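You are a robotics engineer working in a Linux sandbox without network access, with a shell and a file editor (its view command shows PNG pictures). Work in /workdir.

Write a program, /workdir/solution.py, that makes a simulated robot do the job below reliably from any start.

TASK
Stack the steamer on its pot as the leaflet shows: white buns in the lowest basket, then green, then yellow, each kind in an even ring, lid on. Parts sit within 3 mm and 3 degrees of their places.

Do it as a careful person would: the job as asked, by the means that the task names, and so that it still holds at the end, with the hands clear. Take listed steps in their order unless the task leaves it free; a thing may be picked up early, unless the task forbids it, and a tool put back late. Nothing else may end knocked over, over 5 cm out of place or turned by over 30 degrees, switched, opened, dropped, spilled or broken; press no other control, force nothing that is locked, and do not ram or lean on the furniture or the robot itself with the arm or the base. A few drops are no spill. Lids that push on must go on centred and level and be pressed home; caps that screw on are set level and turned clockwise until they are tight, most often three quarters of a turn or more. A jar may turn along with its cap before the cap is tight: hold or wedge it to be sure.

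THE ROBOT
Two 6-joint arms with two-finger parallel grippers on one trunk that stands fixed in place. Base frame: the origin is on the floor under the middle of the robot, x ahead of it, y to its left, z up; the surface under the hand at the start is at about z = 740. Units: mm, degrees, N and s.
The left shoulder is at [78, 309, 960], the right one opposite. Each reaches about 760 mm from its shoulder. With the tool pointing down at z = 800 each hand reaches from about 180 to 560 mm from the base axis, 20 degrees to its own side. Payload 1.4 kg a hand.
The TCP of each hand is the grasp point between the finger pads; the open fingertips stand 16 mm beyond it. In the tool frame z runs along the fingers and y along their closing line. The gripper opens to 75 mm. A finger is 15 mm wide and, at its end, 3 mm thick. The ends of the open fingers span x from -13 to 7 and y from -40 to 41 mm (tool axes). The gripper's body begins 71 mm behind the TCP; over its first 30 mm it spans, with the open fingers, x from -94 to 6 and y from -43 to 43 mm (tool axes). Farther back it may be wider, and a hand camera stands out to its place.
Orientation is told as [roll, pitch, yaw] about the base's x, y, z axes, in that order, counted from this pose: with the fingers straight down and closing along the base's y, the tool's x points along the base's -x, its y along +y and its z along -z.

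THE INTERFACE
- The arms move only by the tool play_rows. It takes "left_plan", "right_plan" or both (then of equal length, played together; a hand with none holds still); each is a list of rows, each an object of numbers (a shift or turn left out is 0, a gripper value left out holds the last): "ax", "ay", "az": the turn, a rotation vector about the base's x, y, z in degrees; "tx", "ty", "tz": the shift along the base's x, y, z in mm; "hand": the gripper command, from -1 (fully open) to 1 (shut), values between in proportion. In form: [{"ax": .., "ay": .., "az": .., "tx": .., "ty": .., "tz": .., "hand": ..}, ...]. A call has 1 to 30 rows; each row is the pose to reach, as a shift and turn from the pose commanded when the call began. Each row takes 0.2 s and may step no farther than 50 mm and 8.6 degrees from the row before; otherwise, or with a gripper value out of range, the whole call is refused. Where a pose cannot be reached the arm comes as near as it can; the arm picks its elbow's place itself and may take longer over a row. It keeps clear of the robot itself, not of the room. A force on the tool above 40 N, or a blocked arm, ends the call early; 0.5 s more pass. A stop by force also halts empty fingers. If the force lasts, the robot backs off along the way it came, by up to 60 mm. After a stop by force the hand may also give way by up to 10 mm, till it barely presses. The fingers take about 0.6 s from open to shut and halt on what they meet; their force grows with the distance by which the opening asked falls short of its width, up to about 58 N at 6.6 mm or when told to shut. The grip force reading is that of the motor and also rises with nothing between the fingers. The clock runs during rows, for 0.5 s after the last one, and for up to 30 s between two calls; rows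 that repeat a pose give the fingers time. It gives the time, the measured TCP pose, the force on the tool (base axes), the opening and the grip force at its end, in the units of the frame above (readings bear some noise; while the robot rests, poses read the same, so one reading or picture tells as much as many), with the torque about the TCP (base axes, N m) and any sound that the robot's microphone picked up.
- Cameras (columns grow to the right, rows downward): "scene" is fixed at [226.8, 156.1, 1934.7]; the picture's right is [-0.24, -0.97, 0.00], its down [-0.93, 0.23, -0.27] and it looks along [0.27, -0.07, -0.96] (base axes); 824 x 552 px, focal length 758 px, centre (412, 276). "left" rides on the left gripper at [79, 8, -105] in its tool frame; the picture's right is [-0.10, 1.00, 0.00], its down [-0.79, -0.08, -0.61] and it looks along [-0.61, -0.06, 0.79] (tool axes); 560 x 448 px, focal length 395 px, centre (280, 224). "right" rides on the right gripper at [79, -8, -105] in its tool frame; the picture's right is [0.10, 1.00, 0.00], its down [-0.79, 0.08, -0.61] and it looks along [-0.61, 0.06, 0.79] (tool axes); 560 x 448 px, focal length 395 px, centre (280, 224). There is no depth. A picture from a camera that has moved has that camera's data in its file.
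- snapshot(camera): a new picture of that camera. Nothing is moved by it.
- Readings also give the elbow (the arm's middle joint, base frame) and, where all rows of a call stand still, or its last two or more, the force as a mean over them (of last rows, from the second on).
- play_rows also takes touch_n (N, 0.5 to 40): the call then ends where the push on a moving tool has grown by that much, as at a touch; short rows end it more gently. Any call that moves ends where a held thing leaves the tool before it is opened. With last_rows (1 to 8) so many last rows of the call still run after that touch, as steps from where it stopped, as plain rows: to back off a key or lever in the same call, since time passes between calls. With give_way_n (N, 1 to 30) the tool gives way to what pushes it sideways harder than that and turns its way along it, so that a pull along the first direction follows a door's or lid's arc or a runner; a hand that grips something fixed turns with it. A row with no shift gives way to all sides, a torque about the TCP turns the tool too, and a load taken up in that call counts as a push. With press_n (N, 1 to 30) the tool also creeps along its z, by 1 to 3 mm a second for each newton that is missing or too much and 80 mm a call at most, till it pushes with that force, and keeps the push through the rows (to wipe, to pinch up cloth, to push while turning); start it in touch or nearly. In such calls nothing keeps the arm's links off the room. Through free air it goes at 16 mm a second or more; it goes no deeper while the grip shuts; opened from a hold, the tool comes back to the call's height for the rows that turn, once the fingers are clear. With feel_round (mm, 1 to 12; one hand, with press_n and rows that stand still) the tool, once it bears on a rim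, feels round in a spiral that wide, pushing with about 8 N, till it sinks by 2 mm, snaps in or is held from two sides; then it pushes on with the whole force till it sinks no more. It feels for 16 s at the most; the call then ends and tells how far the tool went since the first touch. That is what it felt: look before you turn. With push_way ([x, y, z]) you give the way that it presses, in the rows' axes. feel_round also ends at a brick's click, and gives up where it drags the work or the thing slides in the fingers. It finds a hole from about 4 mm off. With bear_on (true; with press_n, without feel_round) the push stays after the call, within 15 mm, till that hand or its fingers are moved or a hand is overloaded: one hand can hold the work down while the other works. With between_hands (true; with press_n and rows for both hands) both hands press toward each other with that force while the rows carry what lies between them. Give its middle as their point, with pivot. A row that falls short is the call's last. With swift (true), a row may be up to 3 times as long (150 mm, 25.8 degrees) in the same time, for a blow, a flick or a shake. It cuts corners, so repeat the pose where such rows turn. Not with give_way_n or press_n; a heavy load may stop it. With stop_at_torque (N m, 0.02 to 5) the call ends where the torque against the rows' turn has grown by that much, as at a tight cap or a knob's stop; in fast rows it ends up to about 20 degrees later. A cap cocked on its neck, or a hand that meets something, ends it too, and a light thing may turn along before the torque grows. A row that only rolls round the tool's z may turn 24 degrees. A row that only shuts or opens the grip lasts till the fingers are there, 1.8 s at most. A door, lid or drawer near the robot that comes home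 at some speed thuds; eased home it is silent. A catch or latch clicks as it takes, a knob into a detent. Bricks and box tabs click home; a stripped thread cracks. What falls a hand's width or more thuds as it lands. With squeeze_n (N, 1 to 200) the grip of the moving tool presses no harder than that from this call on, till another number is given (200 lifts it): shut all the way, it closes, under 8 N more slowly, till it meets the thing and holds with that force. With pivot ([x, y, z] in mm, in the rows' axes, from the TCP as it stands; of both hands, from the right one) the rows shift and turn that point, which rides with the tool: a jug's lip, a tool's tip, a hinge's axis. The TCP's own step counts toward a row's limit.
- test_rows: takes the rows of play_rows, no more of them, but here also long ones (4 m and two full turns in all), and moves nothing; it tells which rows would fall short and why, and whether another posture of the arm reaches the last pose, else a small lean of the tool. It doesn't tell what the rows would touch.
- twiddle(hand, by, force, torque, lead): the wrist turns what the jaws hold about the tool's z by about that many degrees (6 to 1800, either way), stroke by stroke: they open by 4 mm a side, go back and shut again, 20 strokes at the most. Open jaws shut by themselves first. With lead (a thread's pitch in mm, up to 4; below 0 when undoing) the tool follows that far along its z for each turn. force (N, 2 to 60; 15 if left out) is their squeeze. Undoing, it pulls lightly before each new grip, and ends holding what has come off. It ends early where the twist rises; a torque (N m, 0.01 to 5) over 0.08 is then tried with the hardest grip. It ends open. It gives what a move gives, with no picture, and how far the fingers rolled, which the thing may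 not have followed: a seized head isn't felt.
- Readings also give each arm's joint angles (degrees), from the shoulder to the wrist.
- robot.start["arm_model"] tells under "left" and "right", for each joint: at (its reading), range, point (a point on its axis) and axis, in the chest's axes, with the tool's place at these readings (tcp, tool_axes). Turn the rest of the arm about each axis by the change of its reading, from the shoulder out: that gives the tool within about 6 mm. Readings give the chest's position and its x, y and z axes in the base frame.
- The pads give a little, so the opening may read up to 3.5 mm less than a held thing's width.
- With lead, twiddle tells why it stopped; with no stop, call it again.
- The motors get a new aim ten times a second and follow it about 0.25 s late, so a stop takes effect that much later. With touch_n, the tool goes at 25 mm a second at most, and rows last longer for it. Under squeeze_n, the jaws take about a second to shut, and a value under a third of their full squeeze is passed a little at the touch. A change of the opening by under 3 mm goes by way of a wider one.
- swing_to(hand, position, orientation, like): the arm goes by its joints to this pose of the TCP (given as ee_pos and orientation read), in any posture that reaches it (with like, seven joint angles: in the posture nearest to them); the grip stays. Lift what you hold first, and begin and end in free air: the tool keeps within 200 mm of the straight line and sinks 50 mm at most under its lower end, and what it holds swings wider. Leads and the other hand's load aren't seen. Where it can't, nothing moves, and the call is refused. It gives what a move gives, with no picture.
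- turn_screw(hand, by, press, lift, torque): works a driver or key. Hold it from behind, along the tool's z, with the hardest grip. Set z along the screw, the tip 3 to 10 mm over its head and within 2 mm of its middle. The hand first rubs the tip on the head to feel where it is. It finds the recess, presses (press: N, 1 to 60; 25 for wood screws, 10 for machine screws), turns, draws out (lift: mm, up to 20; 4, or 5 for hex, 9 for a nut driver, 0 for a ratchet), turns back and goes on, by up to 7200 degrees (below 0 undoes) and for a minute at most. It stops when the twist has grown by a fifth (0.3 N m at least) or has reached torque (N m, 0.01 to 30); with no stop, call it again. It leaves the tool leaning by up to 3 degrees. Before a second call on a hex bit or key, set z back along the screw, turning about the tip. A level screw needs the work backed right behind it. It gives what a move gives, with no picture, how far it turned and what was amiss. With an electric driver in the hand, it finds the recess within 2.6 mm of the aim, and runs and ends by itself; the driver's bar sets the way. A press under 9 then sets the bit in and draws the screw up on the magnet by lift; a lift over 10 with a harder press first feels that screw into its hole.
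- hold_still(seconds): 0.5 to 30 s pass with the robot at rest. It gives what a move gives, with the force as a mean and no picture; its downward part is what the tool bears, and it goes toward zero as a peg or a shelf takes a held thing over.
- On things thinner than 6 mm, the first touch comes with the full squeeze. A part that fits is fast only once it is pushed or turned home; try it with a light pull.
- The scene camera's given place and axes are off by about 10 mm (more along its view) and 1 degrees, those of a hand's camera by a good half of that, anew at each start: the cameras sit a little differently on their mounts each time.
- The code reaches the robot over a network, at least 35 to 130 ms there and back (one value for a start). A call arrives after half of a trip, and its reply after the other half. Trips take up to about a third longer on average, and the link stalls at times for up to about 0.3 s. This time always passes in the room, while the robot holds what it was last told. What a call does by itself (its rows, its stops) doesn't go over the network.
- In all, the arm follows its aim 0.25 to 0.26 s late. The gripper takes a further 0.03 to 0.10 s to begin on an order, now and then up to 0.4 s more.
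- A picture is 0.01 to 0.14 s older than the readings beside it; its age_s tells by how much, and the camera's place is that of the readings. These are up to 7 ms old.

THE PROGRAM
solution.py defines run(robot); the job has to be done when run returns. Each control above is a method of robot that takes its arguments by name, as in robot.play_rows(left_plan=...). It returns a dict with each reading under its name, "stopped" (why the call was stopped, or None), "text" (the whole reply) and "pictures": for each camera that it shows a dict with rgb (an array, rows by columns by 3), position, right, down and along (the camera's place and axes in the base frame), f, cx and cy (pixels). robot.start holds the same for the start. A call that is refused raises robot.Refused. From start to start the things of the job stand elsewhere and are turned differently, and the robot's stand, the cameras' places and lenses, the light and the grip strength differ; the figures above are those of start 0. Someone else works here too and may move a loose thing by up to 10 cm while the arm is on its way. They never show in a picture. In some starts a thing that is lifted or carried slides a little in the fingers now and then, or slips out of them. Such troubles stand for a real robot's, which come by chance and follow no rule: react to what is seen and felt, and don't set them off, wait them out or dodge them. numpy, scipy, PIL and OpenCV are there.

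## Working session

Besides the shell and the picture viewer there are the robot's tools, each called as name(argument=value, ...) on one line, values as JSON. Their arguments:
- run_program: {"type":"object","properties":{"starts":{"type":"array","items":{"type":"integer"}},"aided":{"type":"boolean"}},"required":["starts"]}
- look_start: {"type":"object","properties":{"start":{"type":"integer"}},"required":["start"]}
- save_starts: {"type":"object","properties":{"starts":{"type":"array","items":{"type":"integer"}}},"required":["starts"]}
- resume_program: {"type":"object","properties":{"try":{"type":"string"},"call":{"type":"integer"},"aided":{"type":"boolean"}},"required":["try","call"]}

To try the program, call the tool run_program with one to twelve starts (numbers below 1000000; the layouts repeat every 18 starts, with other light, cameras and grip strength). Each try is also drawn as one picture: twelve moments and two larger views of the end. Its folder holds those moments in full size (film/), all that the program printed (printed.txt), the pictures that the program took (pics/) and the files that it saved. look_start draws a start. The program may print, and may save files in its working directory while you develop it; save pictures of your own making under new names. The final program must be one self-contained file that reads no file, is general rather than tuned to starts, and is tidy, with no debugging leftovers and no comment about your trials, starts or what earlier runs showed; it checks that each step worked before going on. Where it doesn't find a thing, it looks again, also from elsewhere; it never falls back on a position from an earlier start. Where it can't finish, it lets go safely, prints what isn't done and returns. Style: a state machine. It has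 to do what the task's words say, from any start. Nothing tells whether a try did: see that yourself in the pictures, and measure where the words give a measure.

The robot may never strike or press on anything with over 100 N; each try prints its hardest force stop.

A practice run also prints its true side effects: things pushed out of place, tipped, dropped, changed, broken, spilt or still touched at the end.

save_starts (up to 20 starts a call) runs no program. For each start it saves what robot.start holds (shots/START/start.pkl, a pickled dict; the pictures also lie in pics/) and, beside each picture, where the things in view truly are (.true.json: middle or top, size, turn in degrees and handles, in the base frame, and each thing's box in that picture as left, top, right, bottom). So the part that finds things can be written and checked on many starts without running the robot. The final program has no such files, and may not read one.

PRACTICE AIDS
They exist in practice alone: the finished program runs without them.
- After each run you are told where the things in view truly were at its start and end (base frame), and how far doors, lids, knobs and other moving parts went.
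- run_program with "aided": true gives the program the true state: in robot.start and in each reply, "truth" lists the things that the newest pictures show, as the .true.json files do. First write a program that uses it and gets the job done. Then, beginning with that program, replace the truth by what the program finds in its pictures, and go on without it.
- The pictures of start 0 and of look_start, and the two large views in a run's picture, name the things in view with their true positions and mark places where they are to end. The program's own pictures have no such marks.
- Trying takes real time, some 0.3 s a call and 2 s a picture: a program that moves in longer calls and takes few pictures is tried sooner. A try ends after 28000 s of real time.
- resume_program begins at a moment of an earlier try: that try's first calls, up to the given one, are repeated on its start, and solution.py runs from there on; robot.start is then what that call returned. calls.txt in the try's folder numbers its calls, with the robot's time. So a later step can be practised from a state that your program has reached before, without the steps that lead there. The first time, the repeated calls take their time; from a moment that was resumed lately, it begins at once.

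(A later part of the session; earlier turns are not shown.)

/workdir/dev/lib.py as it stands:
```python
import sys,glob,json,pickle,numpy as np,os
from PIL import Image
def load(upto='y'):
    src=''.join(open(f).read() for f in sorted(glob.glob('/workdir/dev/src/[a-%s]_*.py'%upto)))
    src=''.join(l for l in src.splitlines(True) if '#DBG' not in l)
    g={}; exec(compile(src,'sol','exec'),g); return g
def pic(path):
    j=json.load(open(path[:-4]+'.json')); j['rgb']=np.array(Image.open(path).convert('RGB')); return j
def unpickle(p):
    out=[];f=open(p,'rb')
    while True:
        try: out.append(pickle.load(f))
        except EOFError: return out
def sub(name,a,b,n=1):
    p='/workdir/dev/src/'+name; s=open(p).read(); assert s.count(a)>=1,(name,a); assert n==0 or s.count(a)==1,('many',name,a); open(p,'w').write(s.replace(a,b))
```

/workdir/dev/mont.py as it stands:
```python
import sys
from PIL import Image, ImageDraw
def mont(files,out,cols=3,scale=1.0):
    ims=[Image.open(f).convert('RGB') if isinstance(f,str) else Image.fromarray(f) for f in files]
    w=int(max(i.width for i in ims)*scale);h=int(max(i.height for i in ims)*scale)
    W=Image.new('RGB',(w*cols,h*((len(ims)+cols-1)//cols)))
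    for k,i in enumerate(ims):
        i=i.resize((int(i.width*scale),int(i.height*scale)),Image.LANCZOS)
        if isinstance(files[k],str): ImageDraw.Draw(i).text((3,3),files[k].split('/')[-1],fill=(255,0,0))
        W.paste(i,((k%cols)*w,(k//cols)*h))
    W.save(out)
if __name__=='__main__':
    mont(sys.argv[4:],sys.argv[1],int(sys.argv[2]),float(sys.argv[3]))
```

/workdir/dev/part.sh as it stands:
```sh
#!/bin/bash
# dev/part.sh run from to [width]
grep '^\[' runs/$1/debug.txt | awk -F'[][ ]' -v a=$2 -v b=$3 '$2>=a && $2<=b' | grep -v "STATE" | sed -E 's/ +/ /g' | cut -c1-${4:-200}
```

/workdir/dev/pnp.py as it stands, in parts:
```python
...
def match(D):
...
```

```bash
cd /workdir; dev/part.sh 015_start48 568 579 200 ; python3 - <<'E'
import sys; sys.path.insert(0,'/workdir/dev')
from show import *
np.set_printoptions(precision=1,suppress=True,linewidth=250)
for run,cs in (('48',(571,573,574,575,576)),):
    C=unpickle('/workdir/runs/015_start%s/calls.pkl'%run)
    for c in cs:
        n,k,o=C[c]; print(run,c,n,len(k.get('right_plan',[])),np.array(list(k['right_plan'][-1].values())),[l for l in o['text'].splitlines() if not l.startswith(('left','chest'))])
import re,glob
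for r in sorted(glob.glob('/workdir/runs/015*')):
    C=unpickle(r+'/calls.pkl')
    for c,(n,k,o) in enumerate(C):
        x=[l for l in o.get('text','').splitlines() if not re.match(r'(left_|right_|chest|t:|(left|right) joints allow)',l)]
        if x and n!='snapshot' and c: print(r[-2:],c,x[0][:150])
E
```

```text
[568 1002 198] CHOSEN right green [472.1 -44.5 757.7] tool (102 20 -7) goal [292. -64. 753.] None
[572 1012 200] look right [479. -45. 822.] (103 21 -9) jump [-0.4 -0.2 -0.1] [-0.1 -0.1 -0.1] yg
[573 1014 200] CUT lag 45.582421906545406
[573 1014 200] slide [ -7. -3.6 -34.5] [-1.3 1.6 -0.3] err [15. 10. 28.6] lag [-23.1 -13.2 -37. ]
[574 1015 200] CUT lag 97.00261205799099
[574 1015 200] slide [-15.3 -10.1 -41.1] [-3.6 4.1 -0. ] err [29.3 24.5 34. ] lag [-52.5 -38.3 -72. ]
[575 1017 200] CUT right stopped in row 4 (right hand): the arm was blocked (hand on something outside); the commanded pose is now the measured one [] 167.41042418083077
[575 1017 200] slide [-29.5 -25.1 -43. ] [-6.6 5.8 -0.9] err [41.6 35.4 43.3] lag [0. 0. 0.]
[576 1018 200] slide [-31.2 -27.1 -33.5] [-7.4 5.5 -1.4] err [4.8 6.4 6.8] lag [5.7 2.5 4.2]
[577 1019 200] slide [-3.6 -4.9 -5.2] [-0.6 0.6 -0. ] err [-2.9 -1. -2.8] lag [9.8 5.1 8.8]
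[577 1019 200] before grip [469. -49.3 764.6] (102 20 -6) w 50.4 0.0 F [1.5, 0.7, 1.0] lag [9.8 5.1 8.8] [-2.9 -1. -2.8]
[578 1022 200] gripped [467.4 -50.7 762.6] (101 19 -6) w 30.9 8.1 F [0.3, -0.6, -0.1] lag [11.4 6.5 10.8] ('held', [467.7, -45.4, 756.9])
[579 1023 200] slide [ 0.2 -0.3 39.9] [-0. 0. 0.] err [-1.5 -1.6 -6. ] lag [12.9 8.1 16.9]
[579 1023 201] set-down yaw 312.0 clear 0.9 tool (53 19 -6)
48 571 play_rows 3 [ -0.4   0.1 -35.5   0.   -0.   -0. ] ['t: 1011.9', 'right_ee_pos: [476.7, -39.8, 825.2]', 'right_orientation: [-9.8, -21.2, 100.5]', 'right_wrist_force: [-0.5, -0.9, 4.6]', 'right_moment: [0.37, -0.23, 0.04]', 'right_gripper_width: 50.0', 'right_gripper_force: 0.1', 'right_joint angles: [31.2, 43.0, 0.0, 81.3, 38.5, 74.1, -65.0]', 'right_elbow: [231.8, -195.8, 1155.5]', "right joints allow a turn about the tool's z of: [190.0, -50.0]"]
48 573 play_rows 3 [ -7.   -3.6 -34.5  -1.3   1.6  -0.3] ['t: 1014.0', 'right_ee_pos: [487.5, -32.0, 819.7]', 'right_orientation: [-12.9, -23.0, 101.3]', 'right_wrist_force: [-2.3, -5.4, 9.8]', 'right_moment: [0.89, -0.35, 0.12]', 'right_gripper_width: 50.0', 'right_gripper_force: 0.1', 'right_joint angles: [31.1, 43.7, 0.0, 82.3, 33.4, 73.6, -64.6]', 'right_elbow: [233.6, -193.9, 1151.9]', "right joints allow a turn about the tool's z of: [190.0, -50.0]"]
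48 574 play_rows 3 [-15.3 -10.1 -41.1  -3.6   4.1  -0. ] ['t: 1015.2', 'right_ee_pos: [501.6, -17.0, 813.6]', 'right_orientation: [-15.4, -25.5, 103.3]', 'right_wrist_force: [-6.5, -7.4, 18.1]', 'right_moment: [1.63, -0.42, 0.3]', 'right_gripper_width: 50.4', 'right_gripper_force: 0.1', 'right_joint angles: [31.1, 46.3, 0.0, 80.1, 30.0, 71.7, -64.8]', 'right_elbow: [241.6, -191.3, 1141.5]', "right joints allow a turn about the tool's z of: [190.0, -50.0]"]
48 575 play_rows 4 [-29.5 -25.1 -43.   -6.6   5.8  -0.9] ['t: 1017.0', 'right_ee_pos: [513.8, -5.9, 815.3]', 'right_orientation: [-18.0, -28.2, 105.5]', 'right_wrist_force: [1.7, 0.6, 1.1]', 'right_moment: [0.16, -0.02, 0.02]', 'right_gripper_width: 50.6', 'right_gripper_force: 0.1', 'right_joint angles: [30.7, 47.6, 0.0, 78.5, 27.4, 69.3, -65.4]', 'right_elbow: [244.5, -191.1, 1137.2]', "right joints allow a turn about the tool's z of: [190.0, -50.0]", 'stops so far: 1', 'stopped in row 4 (right hand): the arm was blocked (hand on something outside); the commanded pose is now the measured one']
48 576 play_rows 4 [-31.2 -27.1 -33.5  -7.4   5.5  -1.4] ['t: 1018.5', 'right_ee_pos: [476.9, -35.5, 777.6]', 'right_orientation: [-8.8, -20.8, 99.8]', 'right_wrist_force: [7.3, 3.7, -0.6]', 'right_moment: [0.0, 0.1, 0.1]', 'right_gripper_width: 50.4', 'right_gripper_force: 0.0', 'right_joint angles: [31.6, 48.8, 0.0, 82.3, 32.4, 74.4, -64.3]', 'right_elbow: [247.1, -186.6, 1135.5]', "right joints allow a turn about the tool's z of: [190.0, -50.0]", 'stops so far: 1']
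39 354 heard: thud
39 651 the right forearm leant on something, up to 8 N
39 653 the right forearm leant on something, up to 9 N
39 929 the left forearm leant on something, up to 11 N
39 930 the left forearm leant on something, up to 13 N
39 931 the left forearm leant on something, up to 12 N
39 932 left hand out of reach, approached as far as the arm can: row 1 (row 1: joint 4 at its end (1 is at the shoulder); short by 5.0 mm and 1.0 degrees)
39 934 the left forearm leant on something, up to 41 N
39 935 hardest press of base, trunk or arm so far: 37 N
39 936 left hand out of reach, approached as far as the arm can: row 1 (row 1: joint 4 at its end (1 is at the shoulder); short by 18.0 mm and 4.0 degrees)
39 937 hardest press of base, trunk or arm so far: 37 N
39 938 left hand out of reach, approached as far as the arm can: row 1 (row 1: joint 4 at its end (1 is at the shoulder); short by 13.0 mm and 3.0 degrees)
39 939 hardest press of base, trunk or arm so far: 37 N
39 940 left hand out of reach, approached as far as the arm can: row 1 (row 1: joint 4 at its end (1 is at the shoulder); short by 13.0 mm and 3.0 degrees)
39 941 hardest press of base, trunk or arm so far: 37 N
39 942 left hand out of reach, approached as far as the arm can: row 1 (row 1: joint 4 at its end (1 is at the shoulder); short by 14.0 mm and 3.0 degrees)
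39 943 hardest press of base, trunk or arm so far: 37 N
39 944 left hand out of reach, approached as far as the arm can: row 1 (row 1: joint 4 at its end (1 is at the shoulder); short by 14.0 mm and 3.0 degrees)
39 945 hardest press of base, trunk or arm so far: 37 N
39 946 left hand out of reach, approached as far as the arm can: row 1 (row 1: joint 4 at its end (1 is at the shoulder); short by 14.0 mm and 3.0 degrees)
39 947 hardest press of base, trunk or arm so far: 37 N
39 948 left hand out of reach, approached as far as the arm can: row 1 (row 1: joint 4 at its end (1 is at the shoulder); short by 14.0 mm and 3.0 degrees)
39 949 hardest press of base, trunk or arm so far: 37 N
39 950 left hand out of reach, approached as far as the arm can: row 1 (row 1: joint 4 at its end (1 is at the shoulder); short by 14.0 mm and 3.0 degrees)
39 951 hardest press of base, trunk or arm so far: 37 N
39 952 left hand out of reach, approached as far as the arm can: row 1 (row 1: joint 4 at its end (1 is at the shoulder); short by 15.0 mm and 3.0 degrees)
39 953 hardest press of base, trunk or arm so far: 37 N
39 954 left hand out of reach, approached as far as the arm can: row 1 (row 1: joint 4 at its end (1 is at the shoulder); short by 14.0 mm and 3.0 degrees)
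39 955 hardest press of base, trunk or arm so far: 37 N
39 956 left hand out of reach, approached as far as the arm can: row 1 (row 1: joint 4 at its end (1 is at the shoulder); short by 15.0 mm and 3.0 degrees)
39 957 hardest press of base, trunk or arm so far: 37 N
39 958 left hand out of reach, approached as far as the arm can: row 1 (row 1: joint 4 at its end (1 is at the shoulder); short by 14.0 mm and 3.0 degrees)
39 959 hardest press of base, trunk or arm so far: 37 N
39 960 left hand out of reach, approached as far as the arm can: row 1 (row 1: joint 4 at its end (1 is at the shoulder); short by 14.0 mm and 3.0 degrees)
39 961 left hand out of reach, approached as far as the arm can: row 1 (row 1: joint 4 at its end (1 is at the shoulder); short by 14.0 mm and 3.0 degrees)
40 688 the left forearm leant on something, up to 22 N
40 689 the left forearm leant on something, up to 19 N
40 690 the left forearm leant on something, up to 12 N
40 691 the left forearm leant on something, up to 21 N
40 692 the left forearm leant on something, up to 20 N
40 693 the left forearm leant on something, up to 12 N
40 694 the left forearm leant on something, up to 7 N
45 641 stopped in row 2 (left hand): the held thing left the tool; the commanded pose is now the measured one
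48 575 stops so far: 1
48 576 stops so far: 1
48 577 stops so far: 1
48 578 stops so far: 1
48 579 stops so far: 1
48 580 stops so far: 1
48 582 stops so far: 1
48 583 stops so far: 1
48 584 stops so far: 1
48 585 stops so far: 1
48 586 stops so far: 1
48 587 stops so far: 1
48 588 stops so far: 1
48 589 stops so far: 1
48 590 stops so far: 1
48 592 stops so far: 1
48 594 stops so far: 1
48 595 stops so far: 1
48 597 stops so far: 1
48 598 stops so far: 1
48 600 stops so far: 1
48 601 stops so far: 1
48 602 stops so far: 1
48 604 stops so far: 1
48 605 stops so far: 1
48 606 stops so far: 1
48 607 stops so far: 1
48 608 stops so far: 1
48 609 stops so far: 1
48 610 stops so far: 1
48 611 stops so far: 1
48 612 stops so far: 1
48 613 stops so far: 1
48 614 stops so far: 1
48 616 stops so far: 1
48 618 stops so far: 1
48 620 stops so far: 1
48 622 stops so far: 1
48 623 stops so far: 1
48 624 stops so far: 1
48 625 stops so far: 1
48 626 stops so far: 1
48 627 stops so far: 1
48 628 stops so far: 1
48 629 stops so far: 1
48 630 stops so far: 1
48 631 stops so far: 1
48 632 stops so far: 1
48 633 stops so far: 1
48 634 stops so far: 1
48 635 stops so far: 1
48 636 stops so far: 1
48 638 stops so far: 1
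48 639 stops so far: 1
48 641 stops so far: 1
48 642 stops so far: 1
48 643 stops so far: 1
48 644 stops so far: 1
48 645 stops so far: 1
48 646 stops so far: 1
48 647 stops so far: 1
48 648 stops so far: 1
48 649 stops so far: 1
48 651 stops so far: 1
48 652 stops so far: 1
48 653 stops so far: 1
48 654 stops so far: 1
48 655 stops so far: 1
48 656 stops so far: 1
48 657 stops so far: 1
48 658 stops so far: 1
48 660 stops so far: 1
48 661 stops so far: 1
48 662 stops so far: 1
48 663 stops so far: 1
48 664 stops so far: 1
48 665 stops so far: 1
48 667 stops so far: 1
48 668 stops so far: 1
48 669 stops so far: 1
48 670 stops so far: 1
48 671 stops so far: 1
48 672 stops so far: 1
48 673 stops so far: 1
48 674 stops so far: 1
48 675 stops so far: 1
48 677 stops so far: 1
48 678 stops so far: 1
48 679 stops so far: 1
48 680 stops so far: 1
48 681 stops so far: 1
48 682 stops so far: 1
48 683 stops so far: 1
48 684 stops so far: 1
48 685 stops so far: 1
48 686 stops so far: 1
48 687 stops so far: 1
48 689 stops so far: 1
48 690 stops so far: 1
48 691 stops so far: 1
48 692 stops so far: 1
48 693 stops so far: 1
48 694 stops so far: 1
48 695 stops so far: 1
48 696 stops so far: 1
48 697 stops so far: 1
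48 698 stops so far: 1
48 699 stops so far: 1
48 700 stops so far: 1
48 701 stops so far: 1
48 702 stops so far: 1
48 703 stops so far: 1
48 705 stops so far: 1
48 706 stops so far: 1
48 707 stops so far: 1
48 708 stops so far: 1
48 709 stops so far: 1
48 710 stops so far: 1
48 712 stops so far: 1
48 713 stops so far: 1
48 714 stops so far: 1
48 715 stops so far: 1
48 716 stops so far: 1
48 717 stops so far: 1
48 718 stops so far: 1
48 719 stops so far: 1
48 720 stops so far: 1
48 721 stops so far: 1
48 722 stops so far: 1
48 723 stops so far: 1
48 725 stops so far: 1
48 726 stops so far: 1
48 728 stops so far: 1
48 729 stops so far: 1
48 730 stops so far: 1
48 732 stops so far: 1
48 733 stops so far: 1
48 735 stops so far: 1
48 736 stops so far: 1
48 737 stops so far: 1
48 738 stops so far: 1
48 740 stops so far: 1
48 741 stops so far: 1
48 742 stops so far: 1
48 743 stops so far: 1
48 744 stops so far: 1
48 745 stops so far: 1
48 747 stops so far: 1
48 748 stops so far: 1
48 749 stops so far: 1
48 750 stops so far: 1
48 751 stops so far: 1
48 752 stops so far: 1
48 753 stops so far: 1
48 754 stops so far: 1
48 755 stops so far: 1
48 756 stops so far: 1
48 757 stops so far: 1
48 758 stops so far: 1
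48 759 stops so far: 1
48 760 stops so far: 1
48 762 stops so far: 1
48 764 stops so far: 1
48 765 stops so far: 1
48 767 stops so far: 1
48 769 stops so far: 1
48 770 stops so far: 1
48 772 stops so far: 1
48 774 stops so far: 1
48 775 stops so far: 1
48 777 stops so far: 1
48 779 stops so far: 1
48 780 stops so far: 1
48 782 stops so far: 1
48 784 stops so far: 1
48 785 stops so far: 1
48 787 stops so far: 1
48 788 stops so far: 1
48 789 stops so far: 1
48 790 stops so far: 1
48 791 stops so far: 1
48 792 stops so far: 1
48 794 stops so far: 1
48 795 stops so far: 1
48 796 stops so far: 1
48 797 stops so far: 1
48 798 stops so far: 1
48 799 stops so far: 1
48 800 stops so far: 1
48 801 stops so far: 1
48 802 stops so far: 1
48 804 stops so far: 1
48 805 stops so far: 1
48 807 stops so far: 1
48 808 stops so far: 1
48 809 stops so far: 1
48 810 stops so far: 1
48 811 stops so far: 1
48 812 stops so far: 1
48 813 stops so far: 1
48 814 stops so far: 1
48 815 stops so far: 1
48 816 stops so far: 1
48 817 stops so far: 1
48 819 stops so far: 1
48 820 stops so far: 1
48 821 stops so far: 1
48 822 stops so far: 1
48 823 stops so far: 1
48 824 stops so far: 1
48 825 stops so far: 1
48 826 stops so far: 1
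48 827 stops so far: 1
48 828 stops so far: 1
48 829 stops so far: 1
48 830 stops so far: 1
48 832 stops so far: 1
48 833 stops so far: 1
48 835 stops so far: 1
48 836 stops so far: 1
48 837 stops so far: 1
48 838 stops so far: 1
48 839 stops so far: 1
48 840 stops so far: 1
48 841 stops so far: 1
48 842 stops so far: 1
48 844 stops so far: 1
48 845 stops so far: 1
48 846 stops so far: 1
48 847 stops so far: 1
48 848 stops so far: 1
48 849 stops so far: 1
48 850 stops so far: 1
48 851 stops so far: 1
48 852 stops so far: 1
48 853 stops so far: 1
48 854 stops so far: 1
48 856 stops so far: 1
48 857 stops so far: 1
48 859 stops so far: 1
48 860 stops so far: 1
48 861 stops so far: 1
48 862 stops so far: 1
48 863 stops so far: 1
48 864 stops so far: 1
48 865 stops so far: 1
48 867 stops so far: 1
48 868 stops so far: 1
48 869 stops so far: 1
48 870 stops so far: 1
48 871 stops so far: 1
48 872 stops so far: 1
48 873 stops so far: 1
48 874 stops so far: 1
48 875 stops so far: 1
48 876 stops so far: 1
48 877 stops so far: 1
48 878 stops so far: 1
48 879 stops so far: 1
48 880 stops so far: 1
48 881 stops so far: 1
48 882 stops so far: 1
48 883 stops so far: 1
48 885 stops so far: 1
48 886 stops so far: 1
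48 887 stops so far: 1
48 889 stops so far: 1
48 890 stops so far: 1
48 891 stops so far: 1
48 892 stops so far: 1
48 893 stops so far: 1
48 894 stops so far: 1
48 895 stops so far: 1
48 897 stops so far: 1
48 898 stops so far: 1
48 899 stops so far: 1
48 900 stops so far: 1
48 901 stops so far: 1
48 902 stops so far: 1
48 903 stops so far: 1
48 904 stops so far: 1
48 905 stops so far: 1
48 906 stops so far: 1
48 907 stops so far: 1
48 908 stops so far: 1
48 909 stops so far: 1
48 910 stops so far: 1
48 912 stops so far: 1
48 913 stops so far: 1
48 915 stops so far: 1
48 916 stops so far: 1
48 917 stops so far: 1
48 918 stops so far: 1
48 919 stops so far: 1
48 920 stops so far: 1
48 922 stops so far: 1
48 923 stops so far: 1
48 924 stops so far: 1
48 925 stops so far: 1
48 926 stops so far: 1
48 927 stops so far: 1
48 928 stops so far: 1
48 929 stops so far: 1
48 930 stops so far: 1
48 931 stops so far: 1
48 932 stops so far: 1
48 933 stops so far: 1
48 934 stops so far: 1
48 935 stops so far: 1
48 937 stops so far: 1
48 938 stops so far: 1
48 939 stops so far: 1
48 941 stops so far: 1
48 942 stops so far: 1
48 944 stops so far: 1
48 945 stops so far: 1
48 946 stops so far: 1
48 948 stops so far: 1
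48 949 stops so far: 1
48 951 stops so far: 1
48 952 stops so far: 1
48 953 stops so far: 1
48 955 stops so far: 1
48 956 stops so far: 1
48 957 stops so far: 1
48 958 stops so far: 1
48 959 stops so far: 1
48 960 stops so far: 1
48 961 stops so far: 1
48 962 stops so far: 1
48 963 stops so far: 1
48 965 stops so far: 1
48 966 stops so far: 1
48 967 stops so far: 1
48 968 stops so far: 1
48 969 stops so far: 1
48 970 stops so far: 1
48 971 stops so far: 1
48 972 stops so far: 1
48 973 stops so far: 1
48 974 stops so far: 1
48 976 stops so far: 1
48 977 stops so far: 1
48 978 stops so far: 1
48 979 stops so far: 1
48 980 stops so far: 1
48 981 stops so far: 1
48 982 stops so far: 1
48 983 stops so far: 1
48 984 stops so far: 1
48 985 stops so far: 1
48 986 stops so far: 1
48 988 stops so far: 1
48 989 stops so far: 1
48 991 stops so far: 1
48 992 stops so far: 1
48 993 stops so far: 1
48 995 stops so far: 1
48 996 stops so far: 1
48 998 stops so far: 1
48 999 stops so far: 1
48 1000 stops so far: 1
48 1002 stops so far: 1
48 1004 stops so far: 1
48 1005 stops so far: 1
48 1007 stops so far: 1
48 1008 stops so far: 1
48 1009 stops so far: 1
48 1010 stops so far: 1
48 1011 stops so far: 1
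48 1012 stops so far: 1
48 1013 stops so far: 1
48 1014 stops so far: 1
48 1015 stops so far: 1
48 1016 stops so far: 1
48 1017 stops so far: 1
48 1019 stops so far: 1
48 1020 stops so far: 1
48 1021 stops so far: 1
48 1022 stops so far: 1
48 1023 stops so far: 1
48 1024 stops so far: 1
48 1025 stops so far: 1
48 1026 stops so far: 1
48 1027 stops so far: 1
48 1028 stops so far: 1
48 1029 stops so far: 1
48 1030 stops so far: 1
48 1031 stops so far: 1
48 1032 stops so far: 1
48 1034 stops so far: 1
48 1035 stops so far: 1
48 1036 stops so far: 1
48 1037 stops so far: 1
48 1038 stops so far: 1
48 1039 stops so far: 1
48 1041 stops so far: 1
48 1042 stops so far: 1
48 1043 stops so far: 1
48 1044 stops so far: 1
48 1045 stops so far: 1
48 1046 stops so far: 1
48 1047 stops so far: 1
48 1048 stops so far: 1
48 1050 stops so far: 1
48 1051 stops so far: 1
48 1053 stops so far: 1
48 1054 stops so far: 1
48 1055 stops so far: 1
48 1056 stops so far: 1
48 1057 stops so far: 1
48 1058 stops so far: 1
48 1060 stops so far: 1
48 1061 stops so far: 1
48 1062 stops so far: 1
48 1063 stops so far: 1
48 1064 stops so far: 1
48 1065 stops so far: 1
48 1066 stops so far: 1
48 1067 stops so far: 1
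48 1068 stops so far: 1
48 1069 stops so far: 1
48 1070 stops so far: 1
48 1071 stops so far: 1
48 1072 stops so far: 1
48 1074 stops so far: 1
48 1075 stops so far: 1
48 1077 stops so far: 1
48 1078 stops so far: 1
48 1079 stops so far: 1
48 1080 stops so far: 1
48 1081 stops so far: 1
48 1083 stops so far: 1
48 1085 stops so far: 1
48 1087 stops so far: 1
48 1088 stops so far: 1
48 1089 stops so far: 1
48 1090 stops so far: 1
48 1091 stops so far: 1
48 1092 stops so far: 1
48 1093 stops so far: 1
48 1094 stops so far: 1
48 1095 stops so far: 1
48 1096 stops so far: 1
48 1097 stops so far: 1
48 1098 stops so far: 1
48 1099 stops so far: 1
48 1100 stops so far: 1
48 1101 stops so far: 1
48 1102 stops so far: 1
48 1103 stops so far: 1
48 1105 stops so far: 1
48 1106 stops so far: 1
48 1107 stops so far: 1
48 1109 stops so far: 1
48 1111 stops so far: 1
48 1112 stops so far: 1
48 1114 stops so far: 1
48 1116 stops so far: 1
48 1118 stops so far: 1
48 1120 stops so far: 1
48 1121 stops so far: 1
48 1122 stops so far: 1
48 1123 stops so far: 1
48 1125 stops so far: 1
48 1126 stops so far: 1
48 1127 stops so far: 1
48 1128 stops so far: 1
48 1129 stops so far: 1
48 1130 stops so far: 1
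48 1131 stops so far: 1
48 1133 stops so far: 1
48 1134 stops so far: 1
48 1135 stops so far: 1
48 1136 stops so far: 1
48 1137 stops so far: 1
48 1138 stops so far: 1
48 1139 stops so far: 1
48 1140 stops so far: 1
48 1141 stops so far: 1
48 1142 stops so far: 1
48 1143 stops so far: 1
48 1144 stops so far: 1
48 1145 stops so far: 1
48 1147 stops so far: 1
48 1148 stops so far: 1
48 1150 stops so far: 1
48 1151 stops so far: 1
48 1152 stops so far: 1
48 1153 stops so far: 1
48 1154 stops so far: 1
48 1155 stops so far: 1
48 1157 stops so far: 1
48 1158 stops so far: 1
48 1159 stops so far: 1
48 1160 stops so far: 1
48 1161 stops so far: 1
48 1162 stops so far: 1
48 1163 stops so far: 1
48 1164 stops so far: 1
48 1165 stops so far: 1
48 1166 stops so far: 1
48 1168 stops so far: 1
48 1169 stops so far: 1
48 1171 stops so far: 1
48 1172 stops so far: 1
48 1173 stops so far: 1
48 1174 stops so far: 1
48 1175 stops so far: 1
48 1176 stops so far: 1
48 1178 stops so far: 1
48 1179 stops so far: 1
48 1180 stops so far: 1
48 1181 stops so far: 1
48 1182 stops so far: 1
48 1183 stops so far: 1
48 1184 stops so far: 1
48 1185 stops so far: 1
48 1187 stops so far: 1
48 1188 stops so far: 1
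48 1189 stops so far: 1
48 1191 stops so far: 1
48 1192 stops so far: 1
48 1193 stops so far: 1
48 1194 stops so far: 1
48 1195 stops so far: 1
48 1196 stops so far: 1
48 1197 stops so far: 1
48 1199 stops so far: 1
48 1200 stops so far: 1
48 1201 stops so far: 1
48 1202 stops so far: 1
48 1203 stops so far: 1
48 1204 stops so far: 1
48 1205 stops so far: 1
48 1206 stops so far: 1
48 1207 stops so far: 1
48 1209 stops so far: 1
48 1210 stops so far: 1
48 1211 stops so far: 1
48 1212 stops so far: 1
48 1213 stops so far: 1
48 1214 stops so far: 1
48 1215 stops so far: 1
48 1216 stops so far: 1
48 1218 stops so far: 1
48 1219 stops so far: 1
48 1220 stops so far: 1
48 1221 stops so far: 1
48 1222 stops so far: 1
48 1223 stops so far: 1
48 1224 stops so far: 1
48 1225 stops so far: 1
48 1226 stops so far: 1
48 1227 stops so far: 1
48 1229 stops so far: 1
48 1230 stops so far: 1
48 1232 stops so far: 1
48 1233 stops so far: 1
48 1235 stops so far: 1
48 1236 stops so far: 1
48 1237 stops so far: 1
48 1239 stops so far: 1
48 1240 stops so far: 1
48 1241 stops so far: 1
48 1242 stops so far: 1
48 1243 stops so far: 1
48 1245 stops so far: 1
48 1247 stops so far: 1
48 1249 stops so far: 1
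48 1250 stops so far: 1
48 1251 stops so far: 1
48 1252 stops so far: 1
48 1253 stops so far: 1
48 1254 stops so far: 1
48 1255 stops so far: 1
48 1256 stops so far: 1
48 1257 stops so far: 1
48 1258 stops so far: 1
48 1259 stops so far: 1
48 1260 stops so far: 1
48 1261 stops so far: 1
48 1262 stops so far: 1
48 1263 stops so far: 1
48 1265 stops so far: 1
48 1266 stops so far: 1
48 1267 stops so far: 1
48 1269 stops so far: 1
48 1270 stops so far: 1
48 1271 stops so far: 1
48 1272 stops so far: 1
48 1273 stops so far: 1
48 1274 stops so far: 1
48 1275 stops so far: 1
48 1277 stops so far: 1
48 1278 stops so far: 1
48 1279 stops so far: 1
48 1280 stops so far: 1
48 1281 stops so far: 1
48 1282 stops so far: 1
48 1283 stops so far: 1
48 1284 stops so far: 1
48 1285 stops so far: 1
48 1287 stops so far: 1
48 1288 stops so far: 1
48 1290 stops so far: 1
48 1291 stops so far: 1
48 1293 stops so far: 1
48 1294 stops so far: 1
48 1295 stops so far: 1
48 1297 stops so far: 1
48 1298 stops so far: 1
48 1299 stops so far: 1
48 1300 stops so far: 1
48 1301 stops so far: 1
48 1302 stops so far: 1
48 1303 stops so far: 1
48 1304 stops so far: 1
48 1306 stops so far: 1
48 1307 stops so far: 1
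48 1308 stops so far: 1
48 1309 stops so far: 1
48 1310 stops so far: 1
48 1311 stops so far: 1
48 1312 stops so far: 1
48 1313 stops so far: 1
48 1315 stops so far: 1
48 1316 stops so far: 1
48 1318 stops so far: 1
48 1319 stops so far: 1
48 1320 stops so far: 1
48 1322 stops so far: 1
48 1323 stops so far: 1
48 1325 stops so far: 1
48 1326 stops so far: 1
48 1327 stops so far: 1
48 1328 stops so far: 1
48 1330 stops so far: 1
48 1331 stops so far: 1
48 1333 stops so far: 1
48 1334 stops so far: 1
48 1335 stops so far: 1
48 1337 stops so far: 1
48 1338 stops so far: 1
48 1340 stops so far: 1
48 1341 stops so far: 1
48 1342 stops so far: 1
48 1343 stops so far: 1
48 1345 stops so far: 1
48 1346 stops so far: 1
48 1347 stops so far: 1
48 1348 stops so far: 1
48 1349 stops so far: 1
48 1350 stops so far: 1
48 1351 stops so far: 1
48 1352 stops so far: 1
48 1353 stops so far: 1
48 1355 stops so far: 1
48 1356 stops so far: 1
48 1357 stops so far: 1
48 1358 stops so far: 1
48 1359 stops so far: 1
48 1360 stops so far: 1
48 1361 stops so far: 1
48 1362 stops so far: 1
48 1363 stops so far: 1
48 1364 stops so far: 1
48 1365 stops so far: 1
48 1366 stops so far: 1
48 1367 stops so far: 1
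48 1368 stops so far: 1
48 1369 stops so far: 1
48 1370 stops so far: 1
48 1371 stops so far: 1
48 1372 stops so far: 1
48 1374 stops so far: 1
48 1375 stops so far: 1
48 1376 stops so far: 1
48 1377 stops so far: 1
48 1378 stops so far: 1
48 1379 stops so far: 1
48 1380 stops so far: 1
48 1381 stops so far: 1
48 1382 stops so far: 1
48 1383 stops so far: 1
48 1384 stops so far: 1
48 1386 stops so far: 1
48 1387 stops so far: 1
48 1388 stops so far: 1
48 1389 stops so far: 1
48 1390 stops so far: 1
48 1391 stops so far: 1
48 1392 stops so far: 1
48 1393 stops so far: 1
48 1395 stops so far: 1
48 1396 stops so far: 1
48 1398 stops so far: 1
48 1399 stops so far: 1
48 1400 stops so far: 1
48 1402 stops so far: 1
48 1403 stops so far: 1
48 1404 stops so far: 1
48 1405 stops so far: 1
48 1406 stops so far: 1
48 1407 stops so far: 1
48 1408 stops so far: 1
48 1410 stops so far: 1
48 1411 stops so far: 1
48 1412 stops so far: 1
48 1413 stops so far: 1
48 1414 stops so far: 1
48 1415 stops so far: 1
48 1416 stops so far: 1
48 1417 stops so far: 1
48 1418 stops so far: 1
48 1419 stops so far: 1
48 1421 stops so far: 1
48 1422 stops so far: 1
48 1423 stops so far: 1
48 1425 stops so far: 1
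48 1427 stops so far: 1
48 1428 stops so far: 1
48 1430 stops so far: 1
48 1432 stops so far: 1
48 1433 stops so far: 1
48 1434 stops so far: 1
48 1436 stops so far: 1
48 1438 stops so far: 1
48 1439 stops so far: 1
48 1440 stops so far: 1
48 1442 stops so far: 1
48 1444 stops so far: 1
48 1445 stops so far: 1
48 1447 stops so far: 1
48 1448 stops so far: 1
48 1449 stops so far: 1
48 1450 stops so far: 1
48 1451 stops so far: 1
48 1452 stops so far: 1
48 1454 stops so far: 1
48 1455 stops so far: 1
48 1456 stops so far: 1
48 1457 stops so far: 1
48 1458 stops so far: 1
48 1459 stops so far: 1
48 1460 stops so far: 1
48 1461 stops so far: 1
48 1463 stops so far: 1
48 1464 stops so far: 1
48 1466 stops so far: 1
48 1467 stops so far: 1
48 1468 stops so far: 1
48 1469 stops so far: 1
48 1470 stops so far: 1
48 1471 stops so far: 1
48 1472 stops so far: 1
48 1473 stops so far: 1
48 1474 stops so far: 1
48 1475 stops so far: 1
48 1477 stops so far: 1
48 1478 stops so far: 1
48 1479 stops so far: 1
48 1480 stops so far: 1
48 1481 stops so far: 1
48 1482 stops so far: 1
48 1483 stops so far: 1
48 1484 stops so far: 1
48 1485 stops so far: 1
48 1486 stops so far: 1
48 1487 stops so far: 1
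48 1488 stops so far: 1
48 1489 stops so far: 1
48 1490 stops so far: 1
48 1491 stops so far: 1
48 1493 stops so far: 1
```

```bash
cd /workdir && wc -l dev/src/*.py && cat dev/src/a_head.py dev/src/d_arm.py
```

```text
   109 dev/src/a_head.py
   373 dev/src/b_vision.py
   204 dev/src/c_parts.py
   168 dev/src/d_arm.py
   252 dev/src/e_hand.py
   383 dev/src/f_world.py
   182 dev/src/g_plan.py
   550 dev/src/h_job.py
    52 dev/src/z_dev.py
  2273 total
"""Stacks a bamboo steamer on its pot and fills it as its leaflet shows.

The arms' readings are some degrees off, so every picture of a known part
refines a model of each arm's error, and every grasp and set-down is aimed
from a picture taken just before it. Units: mm, degrees, N.
"""
from contextlib import contextmanager, suppress
from itertools import chain, islice, product

import cv2
import numpy as np
from scipy.spatial.transform import Rotation

UP = np.array([0.0, 0.0, 1.0])
TOOL_DOWN = np.diag([-1.0, 1.0, -1.0])
HANDS = ("left", "right")

# The parts. Outlines are (radius, height) pairs.
TABLE_Z = 740.0
TRAY_FLOOR = 4.0
POT_HEIGHT, POT_RIM = 75.0, (63.5, 81.0)
BASKET_HEIGHT, BASKET_RIM = 54.0, (64.0, 70.0)
BUN_OUTLINE = np.array([(11.1, 0), (13.8, 1.5), (15.6, 4), (16.6, 7), (16.8, 10), (16.1, 13.5),
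                        (14.5, 17), (11.9, 20.6), (8.6, 23.8), (3.3, 28.7)], float)
DUMPLING_OUTLINE = np.array([(13, 0), (14.5, 2), (15.4, 7), (15.4, 25), (3, 30)], float)
OUTLINES = {"white": BUN_OUTLINE, "green": BUN_OUTLINE, "yellow": DUMPLING_OUTLINE}
BUN_MIDDLE = 13.0
TIPPED_TILTS = {"white": (134.0,), "green": (134.0,), "yellow": (90.0, 158.0)}
TRAY_SIDE, TRAY_HEIGHT = 300.0, 12.0
FOOT, BASKET_DEPTH, BEVEL = 7.0, 43.0, 0.8
LID_EDGE, LID_BAR, LID_HEIGHT = 24.0, 45.5, 51.0
WEAVE_DEPTH, WEAVE_PERIOD, WEAVE_ANGLE = 2.0, 25.75, 45.0
POT_HANDLE_DROP, POT_HANDLE_TUBE = 17.2, 4.2
POT_HANDLE = dict(start=80.0, reach=107.8, half=27.9, corner=14.2)
WAISTS = {"white": 10.0, "green": 10.0, "yellow": 15.0}
RIMS = {"pot": POT_RIM, "basket": BASKET_RIM, "lid": BASKET_RIM}
MIDDLES = {"pot": POT_HEIGHT, "basket": BASKET_HEIGHT, "lid": LID_EDGE, **dict.fromkeys(OUTLINES, BUN_MIDDLE)}

# The leaflet: each basket's kind of bun, their number and their ring's radius.
LAYERS = (("white", 5, 38.2), ("green", 5, 38.2), ("yellow", 4, 34.8))

# The robot. A finger's edge is (x, thickness, z) in the tool's frame.
FINGER_EDGE = np.array([(6.1, 21.5, -45.8), (5.7, 7.5, -11.2), (6.0, 2.4, 16.1), (4.8, 0, 16),
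                        (-7.9, 0, 15.8), (-45, 1.6, -29.1)])
PADS = np.array([-2.0, 0.0, 7.0])
LINK_MASSES = (1.2, 1.0, 0.5, 0.9)
ELBOW_RANGE = (6.0, 140.0)
PARKING = (36.0, 220.0, 1000.0, -3.0)
TRUNK_FRONT, TRUNK_SIDE = 70.0, 170.0
PLATE_FRONT, PLATE_SIDE, PLATE_TOP, PLATE_BOTTOM = 165.0, 445.0, 858.0, 818.0


# ---------------------------------------------------------------- geometry

def turn(rotvec):
    """Matrix of a rotation vector in degrees."""
    return Rotation.from_rotvec(rotvec, degrees=True).as_matrix()


def about(axis, degrees):
    """Matrices of turns about the x, y or z axis."""
    a = np.radians(degrees)
    i, j = (axis + 1) % 3, (axis + 2) % 3
    matrix = np.zeros(np.shape(a) + (3, 3))
    matrix[..., axis, axis] = 1
    matrix[..., i, i] = matrix[..., j, j] = np.cos(a)
    matrix[..., j, i], matrix[..., i, j] = np.sin(a), -np.sin(a)
    return matrix


def apply(matrices, vectors):
    return (matrices @ np.asarray(vectors)[..., None])[..., 0]


def rotvec_of(matrix):
    return Rotation.from_matrix(matrix).as_rotvec(degrees=True)


def tool_axes(yaw, lean, roll=0.0):
    """Tool orientation whose fingers lean from the vertical toward the heading yaw."""
    return about(2, yaw) @ about(1, -lean) @ about(0, roll) @ TOOL_DOWN


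def tilt_to(axis):
    """The least turn that takes the vertical to an axis."""
    across = np.cross(UP, axis)
    return turn(np.degrees(np.arctan2(np.linalg.norm(across), axis[2])) * unit(across + 1e-12))


def unit(v):
    return v / np.linalg.norm(v, axis=-1, keepdims=True)


def heading(degrees):
    a = np.radians(degrees)
    return np.stack([np.cos(a), np.sin(a), np.zeros_like(a)], -1)


def bearing(v):
    return float(np.degrees(np.arctan2(v[1], v[0])))


def wrap(angle, period=360.0):
    return (angle + period / 2) % period - period / 2


def ramp(x, low, high):
    return np.clip((x - low) / (high - low), 0.0, 1.0)



# ---------------------------------------------------------------- the arms

class Kinematics:
    """An arm as a swing, three pitch joints, a side joint and a roll; works on arrays of poses."""

    def __init__(self, model, chest):
        used = [0, 1, 3, 4, 5, 6]
        points = np.array(model["point"])[used] + chest
        axes = unit(np.array(model["axis"])[used])
        tool = Rotation.from_matrix(np.array(model["tool_axes"]).T).as_matrix()
        tcp = np.array(model["tcp"]) + chest
        wrist = points[4] + axes[4] * ((points[5] - points[4]) @ axes[4])
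        self.base = np.r_[points[0, :2], points[1, 2]]
        self.shoulder = np.linalg.norm(points[1] - self.base)
        self.links = np.linalg.norm(np.diff(np.vstack([points[1:4], wrist]), axis=0), axis=1)
        self.tcp = (tcp - wrist) @ tool
        angles = self.angles(tcp, tool)[0]
        swung = about(2, angles[0])
        own = [UP] + [swung[:, 1]] * 3 + [swung @ about(1, angles[1:4].sum())[:, 0], tool[:, 2]]
        travel = np.array(model["range"])[used] - np.array(model["at"])[used, None]
        self.limits = np.sort(angles[:, None] + np.sign((axes * own).sum(1))[:, None] * travel)
        self.limits += [2.0, -2.0]
        self.limits[2] = ELBOW_RANGE

    def angles(self, position, axes):
        """The joint angles for a tool pose, and the millimetres of reach that are left."""
        wrist = position - axes @ self.tcp - self.base
        swing = np.degrees(np.arctan2(wrist[..., 1], wrist[..., 0]))
        local = about(2, -swing) @ axes
        pitch = np.arctan2(local[..., 0, 2], local[..., 2, 2]) % (2 * np.pi)
        upper, fore, last = self.links
        out = np.hypot(wrist[..., 0], wrist[..., 1]) - self.shoulder - last * np.sin(pitch)
        up = wrist[..., 2] - last * np.cos(pitch)
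        span = np.hypot(out, up)
        bend = np.arccos(np.clip((span ** 2 - upper ** 2 - fore ** 2) / (2 * upper * fore), -1, 1))
        lift = np.arctan2(out, up) - np.arctan2(fore * np.sin(bend), upper + fore * np.cos(bend))
        others = [lift, bend, pitch - lift - bend, -np.arcsin(local[..., 1, 2]),
                  np.arctan2(local[..., 1, 0], local[..., 1, 1])]
        return np.stack([swing] + [np.degrees(a) for a in others], -1), upper + fore - span

    def reaches(self, positions, axes):
        angles = self.angles(positions, axes)[0]
        return ((angles > self.limits[:, 0] - 1.5) & (angles < self.limits[:, 1] + 1.5)).all(-1)

    def chain(self, angles):
        """Shoulder, elbow, forearm's end, wrist and TCP, with the tool's axes."""
        swung = about(2, angles[..., 0])
        points = [self.base + self.shoulder * swung[..., 0]]
        for k, length in enumerate(self.links):
            link = swung @ about(1, angles[..., 1:k + 2].sum(-1))
            points.append(points[-1] + length * link[..., 2])
        axes = link @ about(0, angles[..., 4]) @ about(2, angles[..., 5])
        return np.stack(points + [points[-1] + axes @ self.tcp], -2), axes

    def weights(self, angles):
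        """The torques of the arm's own weight on the pitch and side joints, in N m."""
        points, axes = self.chain(angles)
        shoulder, elbow, end, wrist, _ = np.moveaxis(points, -2, 0)
        middles = [(shoulder + elbow) / 2, (elbow + end) / 2, wrist, wrist + 75 * axes[..., 2]]
        swung = about(2, angles[..., 0])
        side = (swung @ about(1, angles[..., 1:4].sum(-1)))[..., 0]
        joints = [(shoulder, swung[..., 1]), (elbow, swung[..., 1]), (end, swung[..., 1]), (wrist, side)]
        return np.stack([sum((np.cross(middle - point, -0.0098 * mass * UP) * axis).sum(-1)
                             for middle, mass in list(zip(middles, LINK_MASSES))[k:])
                         for k, (point, axis) in enumerate(joints)], -1)


class Belief:
    """A Kalman filter over the arms' errors and the places of the things."""

    def __init__(self):
        self.mean, self.cov = np.zeros(0), np.zeros((0, 0))

    def add(self, mean, spread):
        indices = len(self.mean) + np.arange(len(mean))
        self.mean, self.cov = np.r_[self.mean, mean], np.pad(self.cov, (0, len(mean)))
        self.loosen(indices, spread)
        return indices

    def loosen(self, indices, spread):
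        self.cov[indices, indices] += np.square(spread)

    def fade(self, indices, kept, spread):
        """Forgets part of what is known of errors that wander."""
        self.mean[indices] *= kept
        self.cov[indices] *= kept[:, None]
        self.cov[:, indices] *= kept
        self.loosen(indices, spread * np.sqrt(1 - kept ** 2))

    def correct(self, indices, misfit, noise, gate=np.inf):
        """Takes in a measurement unless its surprise, which is returned, passes the gate.

        misfit maps rows of the indexed values to rows of differences that should be zero.
        """
        start = values = self.mean[indices]
        nudges = np.vstack([np.zeros(len(indices)), 1e-3 * np.eye(len(indices))])
        for _ in range(2):
            rows = misfit(values + nudges)
            slopes = (rows[1:] - rows[0]).T / 1e-3
            error = rows[0] + slopes @ (start - values)
            shared = self.cov[:, indices] @ slopes.T
            weight = np.linalg.inv(slopes @ shared[indices] + noise)
            step = -shared @ weight @ error
            values = start + step[indices]
        surprise = float(error @ weight @ error)
        if surprise < gate:
            self.mean = self.mean + step
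            self.cov = self.cov - shared @ weight @ shared.T
            self.cov = (self.cov + self.cov.T) / 2
        return surprise


class ArmModel:
    """Where a tool truly is, given its joint readings and the believed errors.

    The errors are joint offsets, their wandering part, sag per N m, the mount's
    tilt and shift, and a twist of the tool.
    """

    WANDER = np.array([0.07, 0.07, 0.09, 0.13, 0.13, 0.13])

    def __init__(self, kinematics, belief, angles):
        self.kinematics, self.belief, self.angles_seen = kinematics, belief, angles
        self.indices = belief.add(np.r_[np.zeros(12), 0.1, 0.2, 0.7, 0.7, np.zeros(8)],
                                  np.r_[2.5, 2.5, 2.5, 3.5, 2.5, 2.5, self.WANDER, 0.1, 0.15, 0.5, 0.5,
                                        0.6, 1.0, 25, 25, 25, 0.6, 0.6, 0.6])
        read = kinematics.chain(angles)[0][-1]
        belief.correct(self.indices, lambda errors: self.tool(angles, errors)[0] - read, 12.0 ** 2 * np.eye(3))

    def arrive(self, angles):
        self.belief.fade(self.indices[6:12], np.exp(-(abs(angles - self.angles_seen) + 0.3) / 15), self.WANDER)
        self.angles_seen = angles

    def doubt(self):
        self.belief.loosen(self.indices[6:12], 3 * self.WANDER)

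    @staticmethod
    def _frames(errors):
        return (about(0, errors[..., 16]) @ about(1, errors[..., 17]),
                about(0, errors[..., 21]) @ about(1, errors[..., 22]) @ about(2, errors[..., 23]))

    def links(self, angles, errors=None):
        """The true points of the chain and the true axes of the tool."""
        errors = self.belief.mean[self.indices] if errors is None else errors
        true = angles + errors[..., :6] + errors[..., 6:12]
        true[..., 1:5] += errors[..., 12:16] * self.kinematics.weights(angles)
        points, axes = self.kinematics.chain(true)
        (tilt, twist), base = self._frames(errors), self.kinematics.base
        return base + (points - base) @ np.swapaxes(tilt, -1, -2) + errors[..., None, 18:21], tilt @ axes @ twist

    def tool(self, angles, errors=None):
        points, axes = self.links(angles, errors)
        return points[..., -1, :], axes

    def solve(self, position, axes):
        """The readings at which the tool truly has a pose, and the room left to reach and joint limits."""
        errors, kinematics = self.belief.mean[self.indices], self.kinematics
        tilt, twist = self._frames(errors)
        true, spare = kinematics.angles(kinematics.base + (position - errors[18:21] - kinematics.base) @ tilt,
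                                        tilt.T @ axes @ twist.T)
        sagged = true - errors[:6] - errors[6:12]
        angles = sagged.copy()
        for _ in range(2):
            angles[..., 1:5] = sagged[..., 1:5] - errors[12:16] * kinematics.weights(angles)
        room = np.minimum(angles - kinematics.limits[:, 0], kinematics.limits[:, 1] - angles)
        return angles, np.minimum(spare, room.min(-1))
```

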